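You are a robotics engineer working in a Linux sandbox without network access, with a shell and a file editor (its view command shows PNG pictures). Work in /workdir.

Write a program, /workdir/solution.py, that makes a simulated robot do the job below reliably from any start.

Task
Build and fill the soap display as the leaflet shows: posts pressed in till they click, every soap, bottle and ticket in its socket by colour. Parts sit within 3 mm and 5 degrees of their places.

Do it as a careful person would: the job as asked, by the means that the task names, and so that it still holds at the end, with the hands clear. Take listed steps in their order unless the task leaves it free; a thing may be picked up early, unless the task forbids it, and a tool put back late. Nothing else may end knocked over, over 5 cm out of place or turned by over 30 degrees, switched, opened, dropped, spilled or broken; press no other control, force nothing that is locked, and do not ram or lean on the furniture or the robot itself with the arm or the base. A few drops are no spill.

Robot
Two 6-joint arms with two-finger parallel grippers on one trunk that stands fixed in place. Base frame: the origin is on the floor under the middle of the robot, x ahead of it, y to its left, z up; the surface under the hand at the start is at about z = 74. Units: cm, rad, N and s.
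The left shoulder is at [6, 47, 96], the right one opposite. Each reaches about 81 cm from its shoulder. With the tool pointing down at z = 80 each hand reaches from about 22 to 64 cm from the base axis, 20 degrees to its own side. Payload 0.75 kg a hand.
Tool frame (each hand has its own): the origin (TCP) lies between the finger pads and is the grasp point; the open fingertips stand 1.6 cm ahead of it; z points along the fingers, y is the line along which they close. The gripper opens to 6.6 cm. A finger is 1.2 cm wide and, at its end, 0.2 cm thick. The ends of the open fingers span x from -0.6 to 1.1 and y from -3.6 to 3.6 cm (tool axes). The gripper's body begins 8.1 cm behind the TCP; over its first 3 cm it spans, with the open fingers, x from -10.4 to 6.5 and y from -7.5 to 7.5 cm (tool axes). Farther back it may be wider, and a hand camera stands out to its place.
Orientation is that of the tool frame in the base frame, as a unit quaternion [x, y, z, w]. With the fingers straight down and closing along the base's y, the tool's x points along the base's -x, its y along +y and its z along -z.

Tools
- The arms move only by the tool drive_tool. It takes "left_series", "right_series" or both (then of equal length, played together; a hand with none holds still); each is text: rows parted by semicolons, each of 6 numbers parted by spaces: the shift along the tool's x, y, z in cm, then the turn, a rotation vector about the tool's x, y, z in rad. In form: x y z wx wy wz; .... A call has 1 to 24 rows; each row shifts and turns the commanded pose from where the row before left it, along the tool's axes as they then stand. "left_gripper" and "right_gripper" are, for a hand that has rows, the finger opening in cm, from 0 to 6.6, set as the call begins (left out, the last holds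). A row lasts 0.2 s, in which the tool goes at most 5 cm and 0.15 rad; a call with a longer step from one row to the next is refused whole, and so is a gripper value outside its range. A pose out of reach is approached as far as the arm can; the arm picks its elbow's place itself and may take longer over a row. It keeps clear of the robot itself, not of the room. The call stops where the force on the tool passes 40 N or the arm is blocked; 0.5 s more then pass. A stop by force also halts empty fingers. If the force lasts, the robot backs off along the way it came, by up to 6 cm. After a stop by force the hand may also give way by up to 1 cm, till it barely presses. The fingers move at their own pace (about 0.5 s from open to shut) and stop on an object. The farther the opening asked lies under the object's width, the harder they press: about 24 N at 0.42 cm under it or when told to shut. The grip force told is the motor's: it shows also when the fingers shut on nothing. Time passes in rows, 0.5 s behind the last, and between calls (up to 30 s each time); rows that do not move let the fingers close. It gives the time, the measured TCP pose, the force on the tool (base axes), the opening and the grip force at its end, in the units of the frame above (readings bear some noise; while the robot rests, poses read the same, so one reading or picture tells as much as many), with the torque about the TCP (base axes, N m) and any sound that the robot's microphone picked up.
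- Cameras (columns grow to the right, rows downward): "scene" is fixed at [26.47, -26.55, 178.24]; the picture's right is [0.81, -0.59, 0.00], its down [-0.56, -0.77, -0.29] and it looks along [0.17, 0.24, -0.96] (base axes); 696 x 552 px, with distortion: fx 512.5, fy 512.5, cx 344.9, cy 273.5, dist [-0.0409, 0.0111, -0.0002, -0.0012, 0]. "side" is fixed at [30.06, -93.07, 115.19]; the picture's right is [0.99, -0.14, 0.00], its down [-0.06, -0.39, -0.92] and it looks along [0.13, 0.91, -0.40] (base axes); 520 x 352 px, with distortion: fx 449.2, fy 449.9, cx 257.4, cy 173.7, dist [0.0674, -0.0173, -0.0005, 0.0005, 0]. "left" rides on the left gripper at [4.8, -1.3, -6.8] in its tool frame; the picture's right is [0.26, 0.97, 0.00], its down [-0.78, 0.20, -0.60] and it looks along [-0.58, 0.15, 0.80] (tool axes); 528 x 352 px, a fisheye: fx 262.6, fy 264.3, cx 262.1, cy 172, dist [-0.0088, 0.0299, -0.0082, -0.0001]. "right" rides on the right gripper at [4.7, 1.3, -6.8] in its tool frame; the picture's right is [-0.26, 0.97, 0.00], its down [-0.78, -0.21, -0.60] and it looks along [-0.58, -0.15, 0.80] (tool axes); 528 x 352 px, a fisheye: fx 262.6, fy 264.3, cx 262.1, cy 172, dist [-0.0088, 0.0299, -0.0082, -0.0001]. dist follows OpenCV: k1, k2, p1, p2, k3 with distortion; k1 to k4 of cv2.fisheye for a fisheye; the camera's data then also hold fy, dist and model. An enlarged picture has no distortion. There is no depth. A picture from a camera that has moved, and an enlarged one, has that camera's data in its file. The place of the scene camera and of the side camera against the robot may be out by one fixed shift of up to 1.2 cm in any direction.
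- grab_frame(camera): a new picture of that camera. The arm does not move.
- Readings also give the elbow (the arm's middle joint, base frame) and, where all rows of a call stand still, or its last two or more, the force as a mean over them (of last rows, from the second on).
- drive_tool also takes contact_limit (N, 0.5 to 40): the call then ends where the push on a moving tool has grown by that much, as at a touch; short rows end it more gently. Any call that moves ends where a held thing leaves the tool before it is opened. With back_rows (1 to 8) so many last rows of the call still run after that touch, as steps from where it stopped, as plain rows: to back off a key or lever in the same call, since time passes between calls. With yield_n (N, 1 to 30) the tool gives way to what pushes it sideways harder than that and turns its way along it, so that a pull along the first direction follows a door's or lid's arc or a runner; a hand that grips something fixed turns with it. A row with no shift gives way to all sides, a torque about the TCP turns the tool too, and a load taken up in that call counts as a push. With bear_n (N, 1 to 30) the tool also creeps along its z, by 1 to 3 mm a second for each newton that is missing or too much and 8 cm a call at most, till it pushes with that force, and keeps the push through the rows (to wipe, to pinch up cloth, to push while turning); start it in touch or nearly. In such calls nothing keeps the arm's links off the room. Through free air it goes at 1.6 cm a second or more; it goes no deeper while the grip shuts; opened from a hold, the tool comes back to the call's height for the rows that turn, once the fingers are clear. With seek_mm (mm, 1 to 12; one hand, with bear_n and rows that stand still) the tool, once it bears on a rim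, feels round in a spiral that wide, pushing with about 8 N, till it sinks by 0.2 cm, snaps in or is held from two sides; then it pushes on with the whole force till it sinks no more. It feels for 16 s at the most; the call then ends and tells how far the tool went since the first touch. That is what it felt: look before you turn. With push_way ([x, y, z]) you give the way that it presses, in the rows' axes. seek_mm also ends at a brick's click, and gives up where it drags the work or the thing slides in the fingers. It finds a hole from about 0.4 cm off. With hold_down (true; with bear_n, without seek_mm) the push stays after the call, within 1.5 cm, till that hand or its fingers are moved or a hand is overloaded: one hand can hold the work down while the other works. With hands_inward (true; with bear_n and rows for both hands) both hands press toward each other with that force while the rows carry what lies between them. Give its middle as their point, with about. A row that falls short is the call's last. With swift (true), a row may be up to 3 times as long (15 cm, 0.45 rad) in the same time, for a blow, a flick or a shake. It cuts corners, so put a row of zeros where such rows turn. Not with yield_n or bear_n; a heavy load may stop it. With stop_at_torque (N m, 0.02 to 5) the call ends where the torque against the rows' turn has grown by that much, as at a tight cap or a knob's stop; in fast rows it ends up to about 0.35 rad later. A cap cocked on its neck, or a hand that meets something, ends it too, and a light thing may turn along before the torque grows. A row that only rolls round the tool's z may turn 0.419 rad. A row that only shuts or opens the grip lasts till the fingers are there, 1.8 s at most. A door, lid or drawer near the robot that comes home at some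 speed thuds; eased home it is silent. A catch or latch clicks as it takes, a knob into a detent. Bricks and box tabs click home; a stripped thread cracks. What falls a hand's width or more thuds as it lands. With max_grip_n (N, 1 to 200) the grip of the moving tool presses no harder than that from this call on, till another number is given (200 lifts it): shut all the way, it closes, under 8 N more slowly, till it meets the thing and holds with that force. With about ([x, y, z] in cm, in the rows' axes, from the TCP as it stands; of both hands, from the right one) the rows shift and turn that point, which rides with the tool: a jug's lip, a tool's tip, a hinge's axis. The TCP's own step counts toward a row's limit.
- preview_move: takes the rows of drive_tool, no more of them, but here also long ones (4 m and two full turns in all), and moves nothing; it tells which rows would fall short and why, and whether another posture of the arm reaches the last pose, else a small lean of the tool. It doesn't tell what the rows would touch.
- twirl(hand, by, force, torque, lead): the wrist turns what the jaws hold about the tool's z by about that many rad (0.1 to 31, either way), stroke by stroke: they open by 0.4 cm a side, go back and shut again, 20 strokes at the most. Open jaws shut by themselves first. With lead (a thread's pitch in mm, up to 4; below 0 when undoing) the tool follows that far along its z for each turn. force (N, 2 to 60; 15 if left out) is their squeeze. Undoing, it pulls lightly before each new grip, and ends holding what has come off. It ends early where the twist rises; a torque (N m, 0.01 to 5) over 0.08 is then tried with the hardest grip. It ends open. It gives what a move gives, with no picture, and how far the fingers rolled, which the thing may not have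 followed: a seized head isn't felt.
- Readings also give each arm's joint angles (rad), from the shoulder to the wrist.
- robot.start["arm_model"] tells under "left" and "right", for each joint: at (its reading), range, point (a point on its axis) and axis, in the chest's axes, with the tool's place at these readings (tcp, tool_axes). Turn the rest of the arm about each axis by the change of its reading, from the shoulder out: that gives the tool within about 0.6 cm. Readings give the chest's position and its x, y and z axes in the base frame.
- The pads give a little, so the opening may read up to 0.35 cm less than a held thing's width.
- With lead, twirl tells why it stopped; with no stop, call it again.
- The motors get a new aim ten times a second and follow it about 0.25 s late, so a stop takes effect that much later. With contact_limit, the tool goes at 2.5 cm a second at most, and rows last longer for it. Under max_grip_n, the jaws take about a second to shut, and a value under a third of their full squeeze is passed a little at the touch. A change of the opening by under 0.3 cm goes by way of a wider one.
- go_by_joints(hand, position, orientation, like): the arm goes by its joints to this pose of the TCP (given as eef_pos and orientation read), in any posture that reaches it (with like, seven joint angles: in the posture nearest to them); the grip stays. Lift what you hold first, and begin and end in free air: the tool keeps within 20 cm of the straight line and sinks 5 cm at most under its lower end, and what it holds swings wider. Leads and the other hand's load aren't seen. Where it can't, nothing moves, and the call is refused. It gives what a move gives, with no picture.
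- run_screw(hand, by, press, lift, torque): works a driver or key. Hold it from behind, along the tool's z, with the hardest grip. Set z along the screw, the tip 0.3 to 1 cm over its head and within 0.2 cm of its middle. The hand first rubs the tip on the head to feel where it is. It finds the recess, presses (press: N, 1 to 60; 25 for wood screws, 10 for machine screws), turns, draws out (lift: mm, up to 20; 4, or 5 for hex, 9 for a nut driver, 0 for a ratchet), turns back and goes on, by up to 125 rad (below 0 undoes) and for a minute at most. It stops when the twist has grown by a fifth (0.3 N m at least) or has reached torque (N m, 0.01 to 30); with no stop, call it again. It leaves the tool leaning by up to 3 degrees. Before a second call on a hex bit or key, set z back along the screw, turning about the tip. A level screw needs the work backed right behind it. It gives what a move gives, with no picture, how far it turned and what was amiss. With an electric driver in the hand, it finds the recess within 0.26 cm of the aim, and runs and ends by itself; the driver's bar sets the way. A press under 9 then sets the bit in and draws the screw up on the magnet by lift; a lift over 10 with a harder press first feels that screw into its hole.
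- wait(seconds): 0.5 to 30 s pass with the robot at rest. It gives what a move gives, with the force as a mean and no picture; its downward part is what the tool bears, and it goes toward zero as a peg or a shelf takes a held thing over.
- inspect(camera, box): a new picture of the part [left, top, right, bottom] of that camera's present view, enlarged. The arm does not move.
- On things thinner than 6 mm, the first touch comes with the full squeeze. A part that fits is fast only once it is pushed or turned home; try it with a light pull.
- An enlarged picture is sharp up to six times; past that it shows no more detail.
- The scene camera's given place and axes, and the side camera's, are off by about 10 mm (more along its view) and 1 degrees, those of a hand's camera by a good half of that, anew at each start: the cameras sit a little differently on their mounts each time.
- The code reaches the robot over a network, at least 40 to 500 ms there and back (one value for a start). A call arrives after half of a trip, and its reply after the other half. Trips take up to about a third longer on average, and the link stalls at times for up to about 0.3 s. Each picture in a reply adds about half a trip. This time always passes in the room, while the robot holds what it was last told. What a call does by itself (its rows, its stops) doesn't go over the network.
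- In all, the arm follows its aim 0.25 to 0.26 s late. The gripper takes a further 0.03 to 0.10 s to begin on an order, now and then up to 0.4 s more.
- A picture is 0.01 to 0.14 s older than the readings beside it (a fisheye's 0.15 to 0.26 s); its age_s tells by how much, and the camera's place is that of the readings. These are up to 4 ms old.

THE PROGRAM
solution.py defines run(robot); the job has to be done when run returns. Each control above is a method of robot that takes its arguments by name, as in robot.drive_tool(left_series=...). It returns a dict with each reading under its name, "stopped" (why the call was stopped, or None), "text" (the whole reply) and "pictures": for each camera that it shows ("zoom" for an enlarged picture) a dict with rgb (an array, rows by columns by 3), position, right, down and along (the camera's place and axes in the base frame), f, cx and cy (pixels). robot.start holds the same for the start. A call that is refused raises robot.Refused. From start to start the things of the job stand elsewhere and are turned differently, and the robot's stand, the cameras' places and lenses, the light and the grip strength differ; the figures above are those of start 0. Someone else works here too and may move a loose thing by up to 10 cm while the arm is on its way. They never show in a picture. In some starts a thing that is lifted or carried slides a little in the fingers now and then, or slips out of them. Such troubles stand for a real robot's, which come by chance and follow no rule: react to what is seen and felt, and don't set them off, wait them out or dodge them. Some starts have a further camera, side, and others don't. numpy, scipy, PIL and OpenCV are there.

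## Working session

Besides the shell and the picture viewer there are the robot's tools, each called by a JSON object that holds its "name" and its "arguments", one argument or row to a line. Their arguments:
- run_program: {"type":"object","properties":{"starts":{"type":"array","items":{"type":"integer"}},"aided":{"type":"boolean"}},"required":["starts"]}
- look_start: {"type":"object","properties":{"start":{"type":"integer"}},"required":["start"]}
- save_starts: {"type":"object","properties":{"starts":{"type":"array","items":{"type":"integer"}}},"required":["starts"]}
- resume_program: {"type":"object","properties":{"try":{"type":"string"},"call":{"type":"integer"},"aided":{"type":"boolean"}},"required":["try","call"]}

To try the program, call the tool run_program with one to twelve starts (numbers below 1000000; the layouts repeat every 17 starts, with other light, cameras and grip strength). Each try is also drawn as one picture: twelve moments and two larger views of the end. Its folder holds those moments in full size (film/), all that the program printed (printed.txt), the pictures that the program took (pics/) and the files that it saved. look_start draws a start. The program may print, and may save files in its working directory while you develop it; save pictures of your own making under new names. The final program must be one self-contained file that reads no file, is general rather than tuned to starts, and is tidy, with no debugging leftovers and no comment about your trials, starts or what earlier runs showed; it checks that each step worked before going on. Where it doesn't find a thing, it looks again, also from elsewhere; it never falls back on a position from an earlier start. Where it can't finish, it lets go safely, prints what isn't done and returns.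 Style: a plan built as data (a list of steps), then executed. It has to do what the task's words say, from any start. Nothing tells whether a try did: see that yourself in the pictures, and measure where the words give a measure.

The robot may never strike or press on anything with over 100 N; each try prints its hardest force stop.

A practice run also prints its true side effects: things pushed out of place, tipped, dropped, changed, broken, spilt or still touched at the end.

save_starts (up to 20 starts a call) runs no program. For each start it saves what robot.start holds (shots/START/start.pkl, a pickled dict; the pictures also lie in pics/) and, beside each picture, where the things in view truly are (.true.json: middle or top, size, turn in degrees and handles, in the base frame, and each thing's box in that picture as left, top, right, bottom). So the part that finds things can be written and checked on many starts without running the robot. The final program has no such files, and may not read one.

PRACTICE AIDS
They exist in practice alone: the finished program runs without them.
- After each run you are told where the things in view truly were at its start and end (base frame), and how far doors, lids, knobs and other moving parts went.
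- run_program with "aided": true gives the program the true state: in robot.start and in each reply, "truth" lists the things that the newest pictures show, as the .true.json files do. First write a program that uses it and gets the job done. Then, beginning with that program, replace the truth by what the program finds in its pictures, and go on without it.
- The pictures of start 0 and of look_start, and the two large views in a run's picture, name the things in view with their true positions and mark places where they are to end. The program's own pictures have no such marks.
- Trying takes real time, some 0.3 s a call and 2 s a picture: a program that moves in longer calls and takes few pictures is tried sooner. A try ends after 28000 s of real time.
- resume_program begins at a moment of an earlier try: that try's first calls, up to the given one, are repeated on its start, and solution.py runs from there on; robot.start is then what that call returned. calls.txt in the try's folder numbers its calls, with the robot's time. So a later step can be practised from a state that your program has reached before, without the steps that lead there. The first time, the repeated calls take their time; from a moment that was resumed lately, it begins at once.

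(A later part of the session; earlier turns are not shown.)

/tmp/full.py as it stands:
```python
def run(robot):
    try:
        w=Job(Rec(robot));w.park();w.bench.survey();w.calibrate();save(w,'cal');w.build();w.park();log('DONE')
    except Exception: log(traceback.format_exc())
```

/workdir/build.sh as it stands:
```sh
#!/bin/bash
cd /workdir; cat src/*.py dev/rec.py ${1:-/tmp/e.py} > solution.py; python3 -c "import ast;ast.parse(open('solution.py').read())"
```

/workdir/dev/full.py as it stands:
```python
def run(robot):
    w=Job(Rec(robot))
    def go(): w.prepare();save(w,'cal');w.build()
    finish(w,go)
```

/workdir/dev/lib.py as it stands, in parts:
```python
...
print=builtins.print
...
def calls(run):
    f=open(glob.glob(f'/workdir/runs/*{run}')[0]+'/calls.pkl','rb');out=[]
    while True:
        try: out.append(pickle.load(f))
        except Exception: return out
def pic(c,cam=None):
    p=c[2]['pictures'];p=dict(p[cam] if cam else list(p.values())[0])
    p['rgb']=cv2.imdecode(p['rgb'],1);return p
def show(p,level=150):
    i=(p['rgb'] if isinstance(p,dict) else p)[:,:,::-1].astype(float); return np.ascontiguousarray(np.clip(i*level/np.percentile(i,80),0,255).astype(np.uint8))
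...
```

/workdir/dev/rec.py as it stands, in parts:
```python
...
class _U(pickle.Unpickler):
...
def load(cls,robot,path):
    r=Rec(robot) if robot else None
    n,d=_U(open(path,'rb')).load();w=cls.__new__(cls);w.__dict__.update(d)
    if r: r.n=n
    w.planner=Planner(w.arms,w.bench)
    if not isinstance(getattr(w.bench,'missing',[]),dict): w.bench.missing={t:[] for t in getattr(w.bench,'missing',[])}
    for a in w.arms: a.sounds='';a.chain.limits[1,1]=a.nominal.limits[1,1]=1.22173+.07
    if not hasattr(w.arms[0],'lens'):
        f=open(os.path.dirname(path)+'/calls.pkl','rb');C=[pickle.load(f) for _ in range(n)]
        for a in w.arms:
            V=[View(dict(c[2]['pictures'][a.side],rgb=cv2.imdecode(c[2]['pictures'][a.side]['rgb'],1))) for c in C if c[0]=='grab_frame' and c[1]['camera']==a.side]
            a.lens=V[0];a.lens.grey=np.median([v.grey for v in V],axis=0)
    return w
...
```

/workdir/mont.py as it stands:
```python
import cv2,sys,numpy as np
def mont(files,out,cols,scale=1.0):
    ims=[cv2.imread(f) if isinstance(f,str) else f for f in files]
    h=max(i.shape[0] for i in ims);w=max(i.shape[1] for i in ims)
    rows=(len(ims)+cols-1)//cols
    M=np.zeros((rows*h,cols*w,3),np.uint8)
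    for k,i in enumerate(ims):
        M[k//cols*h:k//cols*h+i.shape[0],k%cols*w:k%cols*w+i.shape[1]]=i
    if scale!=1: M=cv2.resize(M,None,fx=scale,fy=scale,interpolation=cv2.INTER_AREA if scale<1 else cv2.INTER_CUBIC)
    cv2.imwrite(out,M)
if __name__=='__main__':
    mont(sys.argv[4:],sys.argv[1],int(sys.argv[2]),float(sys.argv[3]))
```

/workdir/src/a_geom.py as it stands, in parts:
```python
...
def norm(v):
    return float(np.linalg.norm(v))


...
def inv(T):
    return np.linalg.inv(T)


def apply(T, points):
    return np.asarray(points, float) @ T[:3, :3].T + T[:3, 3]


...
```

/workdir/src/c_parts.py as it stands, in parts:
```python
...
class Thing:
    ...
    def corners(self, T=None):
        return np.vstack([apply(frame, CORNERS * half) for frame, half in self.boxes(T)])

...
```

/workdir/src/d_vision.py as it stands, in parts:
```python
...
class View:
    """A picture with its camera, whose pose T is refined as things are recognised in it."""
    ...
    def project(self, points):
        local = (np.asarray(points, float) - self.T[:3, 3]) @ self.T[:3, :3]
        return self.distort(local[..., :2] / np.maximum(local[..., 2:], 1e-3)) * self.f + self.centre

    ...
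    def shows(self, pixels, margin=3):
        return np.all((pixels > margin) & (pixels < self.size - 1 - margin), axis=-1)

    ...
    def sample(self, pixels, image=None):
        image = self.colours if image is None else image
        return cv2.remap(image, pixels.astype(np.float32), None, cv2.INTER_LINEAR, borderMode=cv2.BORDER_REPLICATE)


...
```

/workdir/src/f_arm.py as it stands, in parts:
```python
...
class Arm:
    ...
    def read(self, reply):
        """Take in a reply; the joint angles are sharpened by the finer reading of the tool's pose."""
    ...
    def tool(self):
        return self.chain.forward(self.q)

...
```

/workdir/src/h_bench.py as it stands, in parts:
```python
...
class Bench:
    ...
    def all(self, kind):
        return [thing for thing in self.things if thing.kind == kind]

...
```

View /workdir/v/a.png

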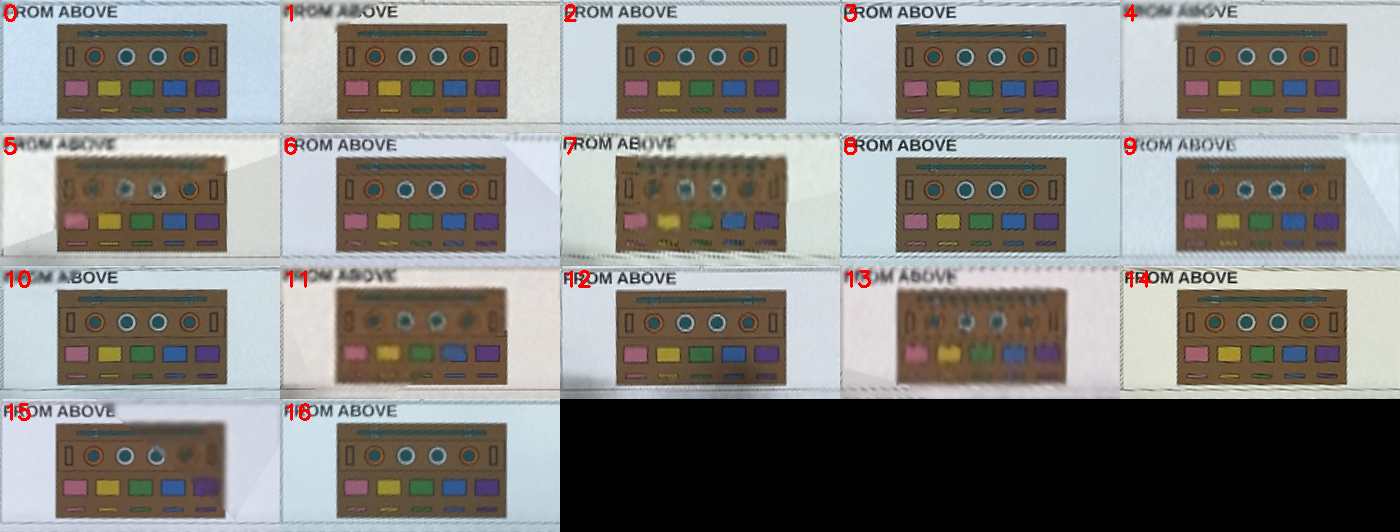

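```bash
cd /workdir && cat > /tmp/t.py <<'EOF'
exec(open('/workdir/dev/lib.py').read())
best={}
for d in sorted(glob.glob('runs/020_*'))[:8]:
    w=load(Job,None,d+'/state_cal.pkl');n=_U(open(d+'/state_cal.pkl','rb')).load()[0]
    f=open(d+'/calls.pkl','rb');b=w.bench
    for i in range(n):
        c=pickle.load(f)
        if c[0]=='wait':
            for a in w.arms: a.read(c[2])
        if c[0]=='grab_frame' and c[1]['camera'] in('left','right'):
            a=w.arms[c[1]['camera']=='right'];v=View(pic(c),a.lens.grey);v.T=a.tool()@a.mount
            H=b.all('header')[0];e=apply(inv(H.T),v.T[:3,3])
            if v.shows(v.project(H.corners())).mean()>.7:
                k=e[1]>0;m=abs(e[1])/norm(e)**2
                if m>best.get(k,(0,))[0]:
                    A,B=np.meshgrid(np.arange(-12,12,1/20),np.arange(8,-1,-1/20));s=1 if k else -1
                    best[k]=(m,show(v.sample(v.project(apply(H.T,np.dstack([-s*A,0*A+.3*s,B]))),v.rgb)),v.T[:3,3]-H.T[:3,3])
                k=('w',v.T[0,3]>H.T[0,3])
                if m>best.get(k,(0,))[0]:
                    A,B=np.meshgrid(np.arange(-12,12,1/20),np.arange(8,-1,-1/20));s=1 if e[1]>0 else -1
                    best[k]=(m,show(v.sample(v.project(apply(H.T,np.dstack([-s*A,0*A+.3*s,B]))),v.rgb)),v.T[:3,3]-H.T[:3,3])
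K=[k for k in best if isinstance(k,tuple)];print([(k,best[k][2]) for k in K])
cv2.imwrite('v/a.png',np.hstack([best[k][1] for k in K]))
EOF
python3 /tmp/t.py
```

```text
[(('w', np.False_), array([-30.958, -10.085,  23.202])), (('w', np.True_), array([  2.028, -14.314,  23.652]))]
```

View /workdir/v/a.png

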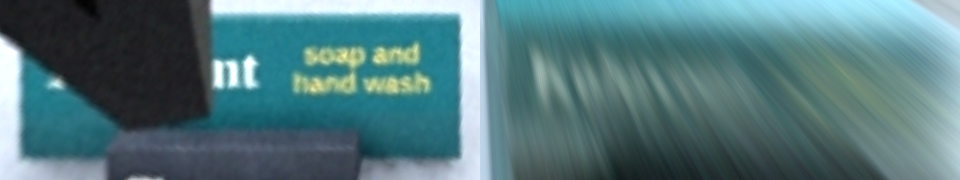

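```bash
cd /workdir && F=""; for d in runs/020_start2{00,04,05,06,08,09,10,12,15} runs/020_start190; do n=$(grep "verify teal header" $d/log.txt | tail -1 | sed 's/^\[\([0-9]*\).*/\1/'); F="$F $(ls $d/fit/$(printf %04d $n)_m_[01].jpg)"; done; python3 mont.py v/a.png 7 0.28 $F; python3 -c "
import cv2;print(cv2.imread('/workdir/v/a.png').shape)"
```

```text
(444, 1035, 3)
```

View /workdir/v/a.png

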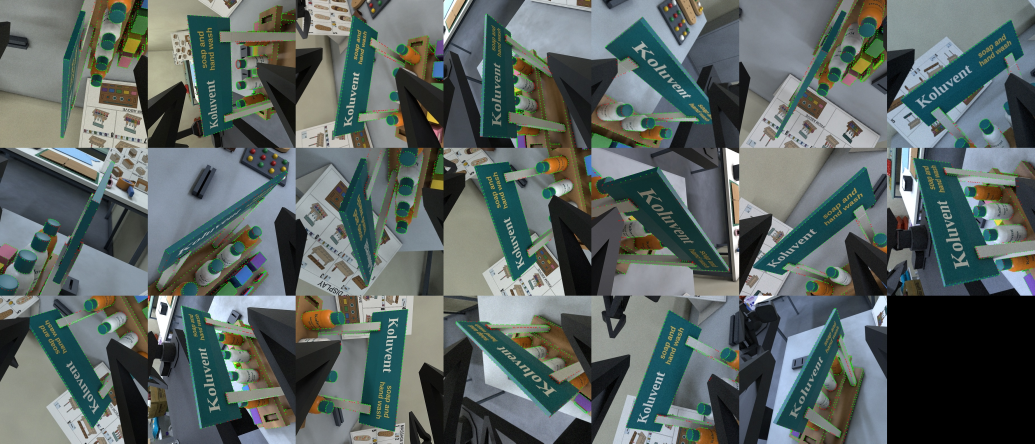

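```bash
cd /workdir && sed -i "s/^    w.planner=Planner(w.arms,w.bench)/    w.planner=Planner(w.arms,w.bench);w.__dict__.setdefault('vain_searches',Counter())/" dev/rec.py && ./build.sh dev/full.py && df -h . | tail -1 && du -sh runs
```

```text
/dev/vda        252G   38G   45G  46% /
34G	runs
```

{"name": "run_program", "arguments": {
  "starts": [229,230,231,232,233,234,235,236,237,238,239,245]
}}

```text
start 229: the program ran to its end; ended at 1563 s after 1101 calls; force stops 0; side effects: none; picture: runs/022_start229/film.png
truly, at the start (base frame, cm): display base middle [49.3, -1.6, 75.1], turned -84.0 degrees; shelf support middle [33.3, -41.9, 74.6], turned 110.0 degrees; shelf support middle [46.9, -40.0, 74.6], turned 109.0 degrees; bottle shelf middle [32.5, -1.3, 74.9], turned -93.0 degrees; header board middle [58.0, -33.0, 77.9], turned -90.0 degrees; pink soap box middle [56.2, 27.9, 77.3], turned 171.0 degrees; pink price ticket middle [36.7, 17.5, 76.1], turned -90.0 degrees; yellow soap box middle [37.9, 28.8, 77.3], turned -40.0 degrees; yellow price ticket middle [48.1, 17.5, 76.1], turned -90.0 degrees; green soap box middle [57.2, 18.7, 77.3], turned -26.0 degrees; green price ticket middle [40.5, 17.5, 76.1], turned -90.0 degrees; blue soap box middle [28.9, 26.0, 77.3], turned -58.0 degrees; blue price ticket middle [32.9, 17.5, 76.1], turned -90.0 degrees; purple soap box middle [50.0, 29.7, 77.3], turned -110.0 degrees; purple price ticket middle [44.3, 17.5, 76.1], turned -90.0 degrees; orange hand wash bottle middle [45.0, 37.6, 78.6], turned -110.0 degrees
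truly, at the end (base frame, cm): display base middle [39.3, -5.8, 75.1], turned -112.0 degrees; shelf support middle [37.2, -18.2, 78.9], turned 68.0 degrees; shelf support middle [46.4, 4.6, 78.9], turned 68.0 degrees; bottle shelf middle [41.8, -6.8, 82.6], turned -112.0 degrees; header board middle [45.5, -8.3, 99.0], turned -112.0 degrees; pink soap box middle [40.9, 5.7, 78.3], turned -112.0 degrees; pink price ticket middle [37.3, 7.1, 76.7], turned 68.0 degrees; yellow soap box middle [38.8, 0.5, 78.3], turned 68.0 degrees; yellow price ticket middle [35.2, 1.9, 76.7], turned -112.0 degrees; green soap box middle [36.7, -4.8, 78.3], turned -112.0 degrees; green price ticket middle [33.1, -3.3, 76.7], turned -112.0 degrees; blue soap box middle [34.6, -9.8, 78.3], turned 68.0 degrees; blue price ticket middle [31.0, -8.4, 76.7], turned 68.0 degrees; purple soap box middle [32.5, -15.2, 78.3], turned -111.0 degrees; purple price ticket middle [29.0, -13.7, 76.7], turned -112.0 degrees; orange hand wash bottle middle [44.9, 0.7, 86.9], turned -120.0 degrees

start 230: the program ran to its end; ended at 1680 s after 1167 calls; force stops 1, the hardest at 40 N; side effects: none; picture: runs/022_start230/film.png
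truly, at the start (base frame, cm): display base middle [49.8, 3.4, 75.1], turned 98.0 degrees; shelf support middle [34.9, -37.8, 74.6], turned 76.0 degrees; shelf support middle [50.4, -34.8, 74.6], turned 117.0 degrees; bottle shelf middle [31.8, -0.5, 74.9], turned 77.0 degrees; header board middle [58.0, -28.0, 77.9], turned -90.0 degrees; pink soap box middle [56.5, 28.2, 77.3], turned 82.0 degrees; pink price ticket middle [36.7, 22.5, 76.1], turned -90.0 degrees; yellow soap box middle [29.7, 43.5, 77.3], turned -19.0 degrees; yellow price ticket middle [48.1, 22.5, 76.1], turned -90.0 degrees; green soap box middle [41.2, 31.9, 77.3], turned -130.0 degrees; green price ticket middle [40.5, 22.5, 76.1], turned -90.0 degrees; blue soap box middle [30.4, 29.2, 77.3], turned 166.0 degrees; blue price ticket middle [32.9, 22.5, 76.1], turned -90.0 degrees; purple soap box middle [49.8, 30.2, 77.3], turned -51.0 degrees; purple price ticket middle [44.3, 22.5, 76.1], turned -90.0 degrees; orange hand wash bottle middle [44.6, 39.7, 78.6], turned -80.0 degrees
truly, at the end (base frame, cm): display base middle [38.0, 5.7, 75.1], turned 174.0 degrees; shelf support middle [25.5, 4.4, 78.9], turned -6.0 degrees; shelf support middle [49.9, 1.9, 78.9], turned 174.0 degrees; bottle shelf middle [37.7, 3.1, 82.6], turned 174.0 degrees; header board middle [37.4, -0.8, 99.0], turned 174.0 degrees; pink soap box middle [49.5, 7.4, 78.3], turned -6.0 degrees; pink price ticket middle [49.8, 11.2, 76.7], turned -6.0 degrees; yellow soap box middle [43.9, 8.0, 78.3], turned -6.0 degrees; yellow price ticket middle [44.2, 11.8, 76.7], turned 174.0 degrees; green soap box middle [38.3, 8.6, 78.3], turned -6.0 degrees; green price ticket middle [38.7, 12.4, 76.7], turned -6.0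 degrees; blue soap box middle [32.8, 9.1, 78.3], turned 174.0 degrees; blue price ticket middle [33.1, 12.9, 76.7], turned -6.0 degrees; purple soap box middle [27.2, 9.7, 78.3], turned 174.0 degrees; purple price ticket middle [27.6, 13.5, 76.7], turned 174.0 degrees; orange hand wash bottle middle [45.7, 2.2, 86.9], turned -68.0 degrees

start 231: the program ran to its end; ended at 1522 s after 1042 calls; force stops 0; side effects: none; picture: runs/022_start231/film.png
truly, at the start (base frame, cm): display base middle [52.3, -3.2, 75.1], turned -99.0 degrees; shelf support middle [30.9, -41.3, 74.6], turned 108.0 degrees; shelf support middle [50.8, -39.2, 74.6], turned 75.0 degrees; bottle shelf middle [32.2, -0.2, 74.9], turned -84.0 degrees; header board middle [58.0, -33.0, 77.9], turned -90.0 degrees; pink soap box middle [48.9, 29.4, 77.3], turned 169.0 degrees; pink price ticket middle [36.7, 17.5, 76.1], turned -90.0 degrees; yellow soap box middle [29.0, 31.5, 77.3], turned -8.0 degrees; yellow price ticket middle [48.1, 17.5, 76.1], turned -90.0 degrees; green soap box middle [60.3, 37.8, 77.3], turned -94.0 degrees; green price ticket middle [40.5, 17.5, 76.1], turned -90.0 degrees; blue soap box middle [52.6, 16.7, 77.3], turned 139.0 degrees; blue price ticket middle [32.9, 17.5, 76.1], turned -90.0 degrees; purple soap box middle [59.5, 17.5, 77.3], turned 39.0 degrees; purple price ticket middle [44.3, 17.5, 76.1], turned -90.0 degrees; orange hand wash bottle middle [53.4, 38.8, 78.6], turned -162.0 degrees
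truly, at the end (base frame, cm): display base middle [44.4, 1.5, 75.1], turned -169.0 degrees; shelf support middle [32.9, -3.4, 78.9], turned 11.0 degrees; shelf support middle [57.0, 1.2, 78.9], turned 11.0 degrees; bottle shelf middle [45.0, -1.0, 82.6], turned -169.0 degrees; header board middle [45.5, -5.1, 99.0], turned -169.0 degrees; pink soap box middle [54.9, 6.4, 78.3], turned -169.0 degrees; pink price ticket middle [54.2, 10.1, 76.7], turned 11.0 degrees; yellow soap box middle [49.4, 5.3, 78.3], turned 11.0 degrees; yellow price ticket middle [48.7, 9.1, 76.7], turned -169.0 degrees; green soap box middle [44.0, 4.3, 78.3], turned -169.0 degrees; green price ticket middle [43.2, 8.0, 76.7], turned -169.0 degrees; blue soap box middle [38.4, 3.2, 78.3], turned 11.0 degrees; blue price ticket middle [37.7, 7.0, 76.7], turned 11.0 degrees; purple soap box middle [32.8, 2.1, 78.3], turned 11.0 degrees; purple price ticket middle [32.1, 5.9, 76.7], turned -169.0 degrees; orange hand wash bottle middle [53.0, 0.5, 86.9], turned -170.0 degrees

start 232: the program ran to its end; ended at 1354 s after 997 calls; force stops 0; side effects: none; picture: runs/022_start232/film.png
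truly, at the start (base frame, cm): display base middle [58.8, -3.7, 75.1], turned -90.0 degrees; shelf support middle [38.8, -40.2, 74.6], turned 90.0 degrees; shelf support middle [55.7, -39.9, 74.6], turned 56.0 degrees; bottle shelf middle [43.4, -2.9, 74.9], turned -80.0 degrees; header board middle [63.0, -33.0, 77.9], turned -90.0 degrees; pink soap box middle [33.8, 3.2, 77.3], turned -87.0 degrees; pink price ticket middle [41.7, 17.5, 76.1], turned -90.0 degrees; yellow soap box middle [54.9, 24.4, 77.3], turned 130.0 degrees; yellow price ticket middle [53.1, 17.5, 76.1], turned -90.0 degrees; green soap box middle [69.4, 17.1, 77.3], turned -91.0 degrees; green price ticket middle [45.5, 17.5, 76.1], turned -90.0 degrees; blue soap box middle [40.3, 28.5, 77.3], turned -126.0 degrees; blue price ticket middle [37.9, 17.5, 76.1], turned -90.0 degrees; purple soap box middle [47.9, 31.2, 77.3], turned -167.0 degrees; purple price ticket middle [49.3, 17.5, 76.1], turned -90.0 degrees; orange hand wash bottle middle [56.0, 31.2, 78.6], turned -116.0 degrees
truly, at the end (base frame, cm): display base middle [45.9, -4.4, 75.1], turned -120.0 degrees; shelf support middle [42.1, -16.3, 78.9], turned 60.0 degrees; shelf support middle [54.3, 5.0, 78.9], turned 60.0 degrees; bottle shelf middle [48.2, -5.7, 82.6], turned -119.0 degrees; header board middle [51.7, -7.7, 99.0], turned -120.0 degrees; pink soap box middle [49.1, 6.8, 78.3], turned 60.0 degrees; pink price ticket middle [45.7, 8.7, 76.7], turned -120.0 degrees; yellow soap box middle [46.2, 1.8, 78.3], turned 60.0 degrees; yellow price ticket middle [42.9, 3.8, 76.7], turned -120.0 degrees; green soap box middle [43.4, -3.0, 78.3], turned -119.0 degrees; green price ticket middle [40.2, -1.1, 76.7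], turned -120.0 degrees; blue soap box middle [40.7, -7.9, 78.3], turned -119.0 degrees; blue price ticket middle [37.3, -5.9, 76.7], turned 60.0 degrees; purple soap box middle [37.9, -12.6, 78.3], turned -119.0 degrees; purple price ticket middle [34.6, -10.8, 76.7], turned -119.0 degrees; orange hand wash bottle middle [44.2, -12.8, 86.9], turned -57.0 degrees

start 233: the program ran to its end; ended at 1885 s after 1358 calls; force stops 0; side effects: none; picture: runs/022_start233/film.png
truly, at the start (base frame, cm): display base middle [47.4, 4.5, 75.1], turned 91.0 degrees; shelf support middle [34.7, -31.8, 74.6], turned 98.0 degrees; shelf support middle [42.4, -31.0, 74.6], turned 86.0 degrees; bottle shelf middle [31.2, 0.0, 74.9], turned -88.0 degrees; header board middle [58.0, -28.0, 77.9], turned -90.0 degrees; pink soap box middle [61.1, 4.9, 77.3], turned 150.0 degrees; pink price ticket middle [36.7, 22.5, 76.1], turned -90.0 degrees; yellow soap box middle [57.1, 27.8, 77.3], turned -138.0 degrees; yellow price ticket middle [48.1, 22.5, 76.1], turned -90.0 degrees; green soap box middle [60.6, 15.8, 77.3], turned -97.0 degrees; green price ticket middle [40.5, 22.5, 76.1], turned -90.0 degrees; blue soap box middle [35.4, 33.5, 77.3], turned 95.0 degrees; blue price ticket middle [32.9, 22.5, 76.1], turned -90.0 degrees; purple soap box middle [43.3, 33.3, 77.3], turned 36.0 degrees; purple price ticket middle [44.3, 22.5, 76.1], turned -90.0 degrees; orange hand wash bottle middle [46.9, 39.3, 78.6], turned 97.0 degrees
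truly, at the end (base frame, cm): display base middle [39.5, 4.2, 75.1], turned 154.0 degrees; shelf support middle [27.3, 7.2, 78.9], turned 154.0 degrees; shelf support middle [49.4, -3.6, 78.9], turned 154.0 degrees; bottle shelf middle [38.4, 1.7, 82.6], turned -26.0 degrees; header board middle [58.0, -28.0, 77.9], turned -90.0 degrees; pink soap box middle [61.1, 4.9, 77.3], turned 150.0 degrees; pink price ticket middle [36.7, 22.5, 76.1], turned -90.0 degrees; yellow soap box middle [45.9, 4.3, 78.3], turned 154.0 degrees; yellow price ticket middle [47.5, 7.7, 76.7], turned 154.0 degrees; green soap box middle [40.8, 6.7, 78.3], turned 154.0 degrees; green price ticket middle [42.5, 10.2, 76.7], turned -26.0 degrees; blue soap box middle [35.7, 9.2, 78.3], turned 154.0 degrees; blue price ticket middle [37.5, 12.6, 76.7], turned -26.0 degrees; purple soap box middle [30.7, 11.7, 78.3], turned -26.0 degrees; purple price ticket middle [32.4, 15.1, 76.7], turned 154.0 degrees; orange hand wash bottle middle [31.2, 5.2, 86.9], turned 93.0 degrees

start 234: the program ran to its end; ended at 2333 s after 1771 calls; force stops 0; side effects: none; picture: runs/022_start234/film.png
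truly, at the start (base frame, cm): display base middle [54.8, 0.5, 75.1], turned 85.0 degrees; shelf support middle [38.5, -36.9, 74.6], turned 112.0 degrees; shelf support middle [51.9, -34.3, 74.6], turned 112.0 degrees; bottle shelf middle [36.7, 0.8, 74.9], turned 95.0 degrees; header board middle [63.0, -28.0, 77.9], turned -90.0 degrees; pink soap box middle [66.0, 21.0, 77.3], turned -34.0 degrees; pink price ticket middle [41.7, 22.5, 76.1], turned -90.0 degrees; yellow soap box middle [37.5, 32.9, 77.3], turned 5.0 degrees; yellow price ticket middle [53.1, 22.5, 76.1], turned -90.0 degrees; green soap box middle [62.9, 27.1, 77.3], turned -142.0 degrees; green price ticket middle [45.5, 22.5, 76.1], turned -90.0 degrees; blue soap box middle [45.5, 30.4, 77.3], turned -51.0 degrees; blue price ticket middle [37.9, 22.5, 76.1], turned -90.0 degrees; purple soap box middle [54.8, 27.3, 77.3], turned -1.0 degrees; purple price ticket middle [49.3, 22.5, 76.1], turned -90.0 degrees; orange hand wash bottle middle [61.8, 40.0, 78.6], turned 69.0 degrees
truly, at the end (base frame, cm): display base middle [43.8, -4.3, 75.1], turned 144.0 degrees; shelf support middle [52.2, -13.6, 78.9], turned 144.0 degrees; shelf support middle [32.4, 0.9, 78.9], turned -36.0 degrees; bottle shelf middle [42.3, -6.3, 82.6], turned 144.0 degrees; header board middle [40.1, -9.7, 99.0], turned 144.0 degrees; pink soap box middle [66.0, 21.0, 77.3], turned -34.0 degrees; pink price ticket middle [41.7, 22.5, 76.1], turned -90.0 degrees; yellow soap box middle [37.5, 32.9, 77.3], turned 5.0 degrees; yellow price ticket middle [53.1, 22.5, 76.1], turned -90.0 degrees; green soap box middle [62.9, 27.1, 77.3], turned -142.0 degrees; green price ticket middle [45.5, 22.5, 76.1], turned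 -90.0 degrees; blue soap box middle [41.0, 1.4, 78.3], turned -37.0 degrees; blue price ticket middle [43.3, 4.4, 76.7], turned -36.0 degrees; purple soap box middle [36.6, 4.7, 78.3], turned -36.0 degrees; purple price ticket middle [38.8, 7.7, 76.7], turned 144.0 degrees; orange hand wash bottle middle [35.8, -1.5, 86.9], turned 12.0 degrees

start 235: the program ran to its end; ended at 1314 s after 1041 calls; force stops 0; side effects: none; picture: runs/022_start235/film.png
truly, at the start (base frame, cm): display base middle [48.7, -3.8, 75.1], turned -91.0 degrees; shelf support middle [34.1, -42.8, 74.6], turned 130.0 degrees; shelf support middle [52.0, -38.3, 74.6], turned 84.0 degrees; bottle shelf middle [32.2, -4.1, 74.9], turned -88.0 degrees; header board middle [58.0, -33.0, 77.9], turned -90.0 degrees; pink soap box middle [57.1, 24.6, 77.3], turned -78.0 degrees; pink price ticket middle [36.7, 17.5, 76.1], turned -90.0 degrees; yellow soap box middle [59.4, 17.9, 77.3], turned 56.0 degrees; yellow price ticket middle [48.1, 17.5, 76.1], turned -90.0 degrees; green soap box middle [48.8, 25.9, 77.3], turned -139.0 degrees; green price ticket middle [40.5, 17.5, 76.1], turned -90.0 degrees; blue soap box middle [40.3, 29.3, 77.3], turned -124.0 degrees; blue price ticket middle [32.9, 17.5, 76.1], turned -90.0 degrees; purple soap box middle [53.2, 17.7, 77.3], turned 41.0 degrees; purple price ticket middle [44.3, 17.5, 76.1], turned -90.0 degrees; orange hand wash bottle middle [50.8, 33.3, 78.6], turned -3.0 degrees
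truly, at the end (base frame, cm): display base middle [41.1, -4.7, 75.1], turned -120.0 degrees; shelf support middle [37.4, -16.7, 78.9], turned 61.0 degrees; shelf support middle [49.4, 4.7, 78.9], turned 61.0 degrees; bottle shelf middle [43.4, -5.9, 82.6], turned -119.0 degrees; header board middle [46.8, -8.0, 99.0], turned -119.0 degrees; pink soap box middle [44.1, 6.4, 78.3], turned -119.0 degrees; pink price ticket middle [40.8, 8.3, 76.7], turned 61.0 degrees; yellow soap box middle [41.4, 1.6, 78.3], turned 61.0 degrees; yellow price ticket middle [38.1, 3.4, 76.7], turned -119.0 degrees; green soap box middle [38.6, -3.4, 78.3], turned -120.0 degrees; green price ticket middle [35.3, -1.4, 76.7], turned 60.0 degrees; blue soap box middle [35.8, -8.2, 78.3], turned -119.0 degrees; blue price ticket middle [32.5, -6.3, 76.7], turned 61.0 degrees; purple soap box middle [33.1, -13.1, 78.3], turned 60.0 degrees; purple price ticket middle [29.8, -11.2, 76.7], turned -119.0 degrees; orange hand wash bottle middle [39.5, -13.0, 86.9], turned 54.0 degrees

start 236: the program ran to its end; ended at 1457 s after 1050 calls; force stops 0; side effects: none; picture: runs/022_start236/film.png
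truly, at the start (base frame, cm): display base middle [56.5, -7.4, 75.1], turned -81.0 degrees; shelf support middle [37.8, -44.5, 74.6], turned 86.0 degrees; shelf support middle [51.6, -42.6, 74.6], turned 95.0 degrees; bottle shelf middle [37.6, -10.6, 74.9], turned -75.0 degrees; header board middle [63.0, -38.0, 77.9], turned -90.0 degrees; pink soap box middle [49.9, 24.9, 77.3], turned 72.0 degrees; pink price ticket middle [41.7, 12.5, 76.1], turned -90.0 degrees; yellow soap box middle [39.1, 24.1, 77.3], turned 88.0 degrees; yellow price ticket middle [53.1, 12.5, 76.1], turned -90.0 degrees; green soap box middle [68.1, 23.8, 77.3], turned -137.0 degrees; green price ticket middle [45.5, 12.5, 76.1], turned -90.0 degrees; blue soap box middle [63.6, 11.5, 77.3], turned 12.0 degrees; blue price ticket middle [37.9, 12.5, 76.1], turned -90.0 degrees; purple soap box middle [61.3, 18.8, 77.3], turned -144.0 degrees; purple price ticket middle [49.3, 12.5, 76.1], turned -90.0 degrees; orange hand wash bottle middle [55.7, 25.4, 78.6], turned 84.0 degrees
truly, at the end (base frame, cm): display base middle [45.2, -3.1, 75.1], turned -178.0 degrees; shelf support middle [33.0, -6.2, 78.9], turned 2.0 degrees; shelf support middle [57.6, -5.3, 78.9], turned 2.0 degrees; bottle shelf middle [45.3, -5.8, 82.6], turned -178.0 degrees; header board middle [45.5, -9.7, 99.0], turned -178.0 degrees; pink soap box middle [56.4, 0.1, 78.3], turned 2.0 degrees; pink price ticket middle [56.2, 4.0, 76.7], turned -178.0 degrees; yellow soap box middle [50.8, 0.0, 78.3], turned 2.0 degrees; yellow price ticket middle [50.6, 3.7, 76.7], turned -178.0 degrees; green soap box middle [45.1, -0.3, 78.3], turned -178.0 degrees; green price ticket middle [45.0, 3.5, 76.7], turned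 -178.0 degrees; blue soap box middle [39.6, -0.5, 78.3], turned 2.0 degrees; blue price ticket middle [39.4, 3.3, 76.7], turned -178.0 degrees; purple soap box middle [34.0, -0.7, 78.3], turned -178.0 degrees; purple price ticket middle [33.8, 3.1, 76.7], turned -178.0 degrees; orange hand wash bottle middle [37.3, -6.1, 86.9], turned 167.0 degrees

start 237: the program ran to its end; ended at 1544 s after 1110 calls; force stops 0; side effects: none; picture: runs/022_start237/film.png
truly, at the start (base frame, cm): display base middle [44.3, -9.3, 75.1], turned -93.0 degrees; shelf support middle [30.6, -43.2, 74.6], turned 94.0 degrees; shelf support middle [43.3, -44.4, 74.6], turned 116.0 degrees; bottle shelf middle [28.8, -5.3, 74.9], turned -84.0 degrees; header board middle [53.0, -38.0, 77.9], turned -90.0 degrees; pink soap box middle [37.1, 30.9, 77.3], turned 40.0 degrees; pink price ticket middle [31.7, 12.5, 76.1], turned -90.0 degrees; yellow soap box middle [49.9, 9.4, 77.3], turned 178.0 degrees; yellow price ticket middle [43.1, 12.5, 76.1], turned -90.0 degrees; green soap box middle [54.6, 16.7, 77.3], turned 87.0 degrees; green price ticket middle [35.5, 12.5, 76.1], turned -90.0 degrees; blue soap box middle [55.5, 31.7, 77.3], turned -15.0 degrees; blue price ticket middle [27.9, 12.5, 76.1], turned -90.0 degrees; purple soap box middle [37.3, 21.7, 77.3], turned 1.0 degrees; purple price ticket middle [39.3, 12.5, 76.1], turned -90.0 degrees; orange hand wash bottle middle [46.4, 24.6, 78.6], turned 80.0 degrees
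truly, at the end (base frame, cm): display base middle [40.8, -3.2, 75.1], turned -174.0 degrees; shelf support middle [53.4, -4.5, 78.9], turned 6.0 degrees; shelf support middle [28.9, -7.2, 78.9], turned 6.0 degrees; bottle shelf middle [41.2, -5.9, 82.6], turned -174.0 degrees; header board middle [41.5, -9.8, 99.0], turned -174.0 degrees; pink soap box middle [51.7, 0.8, 78.3], turned 6.0 degrees; pink price ticket middle [51.3, 4.6, 76.7], turned 6.0 degrees; yellow soap box middle [46.1, 0.2, 78.3], turned 5.0 degrees; yellow price ticket middle [45.7, 4.0, 76.7], turned -174.0 degrees; green soap box middle [40.6, -0.4, 78.3], turned 6.0 degrees; green price ticket middle [40.1, 3.4, 76.7], turned 6.0 degrees; blue soap box middle [35.0, -1.0, 78.3], turned 6.0 degrees; blue price ticket middle [34.6, 2.8, 76.7], turned 6.0 degrees; purple soap box middle [29.5, -1.6, 78.3], turned 6.0 degrees; purple price ticket middle [29.0, 2.2, 76.7], turned -174.0 degrees; orange hand wash bottle middle [33.2, -6.8, 86.9], turned 127.0 degrees

start 238: the program ran to its end; ended at 1437 s after 1085 calls; force stops 0; side effects: none; picture: runs/022_start238/film.png
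truly, at the start (base frame, cm): display base middle [50.8, -6.7, 75.1], turned -87.0 degrees; shelf support middle [35.2, -40.3, 74.6], turned 117.0 degrees; shelf support middle [45.7, -45.1, 74.6], turned 84.0 degrees; bottle shelf middle [33.6, -6.9, 74.9], turned 97.0 degrees; header board middle [58.0, -38.0, 77.9], turned -90.0 degrees; pink soap box middle [43.2, 24.6, 77.3], turned -72.0 degrees; pink price ticket middle [36.7, 12.5, 76.1], turned -90.0 degrees; yellow soap box middle [33.3, 23.4, 77.3], turned 20.0 degrees; yellow price ticket middle [48.1, 12.5, 76.1], turned -90.0 degrees; green soap box middle [56.2, 20.0, 77.3], turned 130.0 degrees; green price ticket middle [40.5, 12.5, 76.1], turned -90.0 degrees; blue soap box middle [63.4, 5.3, 77.3], turned -116.0 degrees; blue price ticket middle [32.9, 12.5, 76.1], turned -90.0 degrees; purple soap box middle [49.8, 25.5, 77.3], turned 37.0 degrees; purple price ticket middle [44.3, 12.5, 76.1], turned -90.0 degrees; orange hand wash bottle middle [62.4, 27.2, 78.6], turned 4.0 degrees
truly, at the end (base frame, cm): display base middle [43.9, -2.3, 75.1], turned -172.0 degrees; shelf support middle [32.1, -6.5, 78.9], turned 8.0 degrees; shelf support middle [56.5, -3.3, 78.9], turned 8.0 degrees; bottle shelf middle [44.3, -4.8, 82.6], turned 8.0 degrees; header board middle [44.9, -8.8, 99.0], turned -172.0 degrees; pink soap box middle [54.7, 2.0, 78.3], turned 7.0 degrees; pink price ticket middle [54.2, 5.8, 76.7], turned -172.0 degrees; yellow soap box middle [49.2, 1.2, 78.3], turned -172.0 degrees; yellow price ticket middle [48.6, 5.0, 76.7], turned -172.0 degrees; green soap box middle [43.6, 0.5, 78.3], turned 7.0 degrees; green price ticket middle [43.0, 4.3, 76.7], turned -173.0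 degrees; blue soap box middle [38.0, -0.3, 78.3], turned 8.0 degrees; blue price ticket middle [37.5, 3.5, 76.7], turned 8.0 degrees; purple soap box middle [32.5, -1.0, 78.3], turned 8.0 degrees; purple price ticket middle [32.0, 2.8, 76.7], turned -172.0 degrees; orange hand wash bottle middle [36.2, -6.0, 86.9], turned 51.0 degrees

start 239: the program ran to its end; ended at 1872 s after 1323 calls; force stops 0; side effects: none; picture: runs/022_start239/film.png
truly, at the start (base frame, cm): display base middle [52.9, -9.6, 75.1], turned -96.0 degrees; shelf support middle [35.0, -42.9, 74.6], turned 92.0 degrees; shelf support middle [55.4, -46.1, 74.6], turned 75.0 degrees; bottle shelf middle [36.0, -10.3, 74.9], turned -87.0 degrees; header board middle [63.0, -38.0, 77.9], turned -90.0 degrees; pink soap box middle [59.7, 16.4, 77.3], turned 165.0 degrees; pink price ticket middle [41.7, 12.5, 76.1], turned -90.0 degrees; yellow soap box middle [31.8, 10.5, 77.3], turned -71.0 degrees; yellow price ticket middle [53.1, 12.5, 76.1], turned -90.0 degrees; green soap box middle [66.7, 24.7, 77.3], turned -49.0 degrees; green price ticket middle [45.5, 12.5, 76.1], turned -90.0 degrees; blue soap box middle [56.3, 23.0, 77.3], turned 98.0 degrees; blue price ticket middle [37.9, 12.5, 76.1], turned -90.0 degrees; purple soap box middle [66.3, 9.1, 77.3], turned -57.0 degrees; purple price ticket middle [49.3, 12.5, 76.1], turned -90.0 degrees; orange hand wash bottle middle [51.8, 34.0, 78.6], turned 101.0 degrees
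truly, at the end (base frame, cm): display base middle [44.4, -4.0, 75.1], turned -170.0 degrees; shelf support middle [32.8, -8.6, 78.9], turned 10.0 degrees; shelf support middle [57.0, -4.4, 78.9], turned 10.0 degrees; bottle shelf middle [44.9, -6.5, 82.6], turned -170.0 degrees; header board middle [45.6, -10.5, 99.0], turned -170.0 degrees; pink soap box middle [55.0, 0.8, 78.3], turned 10.0 degrees; pink price ticket middle [54.3, 4.6, 76.7], turned -170.0 degrees; yellow soap box middle [49.5, -0.2, 78.3], turned -170.0 degrees; yellow price ticket middle [48.7, 3.6, 76.7], turned -170.0 degrees; green soap box middle [44.0, -1.2, 78.3], turned -170.0 degrees; green price ticket middle [43.2, 2.6, 76.7], turned -170.0 degrees; blue soap box middle [38.4, -2.1, 78.3], turned 10.0 degrees; blue price ticket middle [37.8, 1.6, 76.7], turned -170.0 degrees; purple soap box middle [32.9, -3.1, 78.3], turned 10.0 degrees; purple price ticket middle [32.2, 0.7, 76.7], turned -170.0 degrees; orange hand wash bottle middle [52.8, -5.1, 86.9], turned 108.0 degrees

start 245: the program ran to its end; ended at 1734 s after 1077 calls; force stops 0; side effects: none; picture: runs/022_start245/film.png
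truly, at the start (base frame, cm): display base middle [46.6, 9.0, 75.1], turned -95.0 degrees; shelf support middle [32.9, -31.5, 74.6], turned 112.0 degrees; shelf support middle [42.6, -30.2, 74.6], turned 98.0 degrees; bottle shelf middle [28.0, 3.9, 74.9], turned -91.0 degrees; header board middle [58.0, -23.0, 77.9], turned -90.0 degrees; pink soap box middle [52.8, 42.1, 77.3], turned -20.0 degrees; pink price ticket middle [36.7, 27.5, 76.1], turned -90.0 degrees; yellow soap box middle [28.9, 47.8, 77.3], turned -19.0 degrees; yellow price ticket middle [48.1, 27.5, 76.1], turned -90.0 degrees; green soap box middle [33.0, 35.3, 77.3], turned 153.0 degrees; green price ticket middle [40.5, 27.5, 76.1], turned -90.0 degrees; blue soap box middle [65.7, 19.6, 77.3], turned -139.0 degrees; blue price ticket middle [32.9, 27.5, 76.1], turned -90.0 degrees; purple soap box middle [30.0, 21.9, 77.3], turned -60.0 degrees; purple price ticket middle [44.3, 27.5, 76.1], turned -90.0 degrees; orange hand wash bottle middle [44.2, 47.5, 78.6], turned 0.0 degrees
truly, at the end (base frame, cm): display base middle [41.8, 2.9, 75.1], turned -97.0 degrees; shelf support middle [42.9, -9.7, 78.9], turned 83.0 degrees; shelf support middle [45.9, 14.7, 78.9], turned 83.0 degrees; bottle shelf middle [44.4, 2.5, 82.6], turned -97.0 degrees; header board middle [48.3, 2.0, 99.0], turned -97.0 degrees; pink soap box middle [40.3, 14.4, 78.3], turned -97.0 degrees; pink price ticket middle [36.5, 14.8, 76.7], turned 83.0 degrees; yellow soap box middle [39.6, 8.7, 78.3], turned 83.0 degrees; yellow price ticket middle [35.8, 9.2, 76.7], turned -98.0 degrees; green soap box middle [38.9, 3.2, 78.3], turned -96.0 degrees; green price ticket middle [35.1, 3.6, 76.7], turned 83.0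 degrees; blue soap box middle [38.3, -2.4, 78.3], turned -97.0 degrees; blue price ticket middle [34.5, -1.9, 76.7], turned -97.0 degrees; purple soap box middle [37.6, -8.0, 78.3], turned 83.0 degrees; purple price ticket middle [33.8, -7.4, 76.7], turned -97.0 degrees; orange hand wash bottle middle [45.4, 10.4, 86.9], turned 102.0 degrees
```

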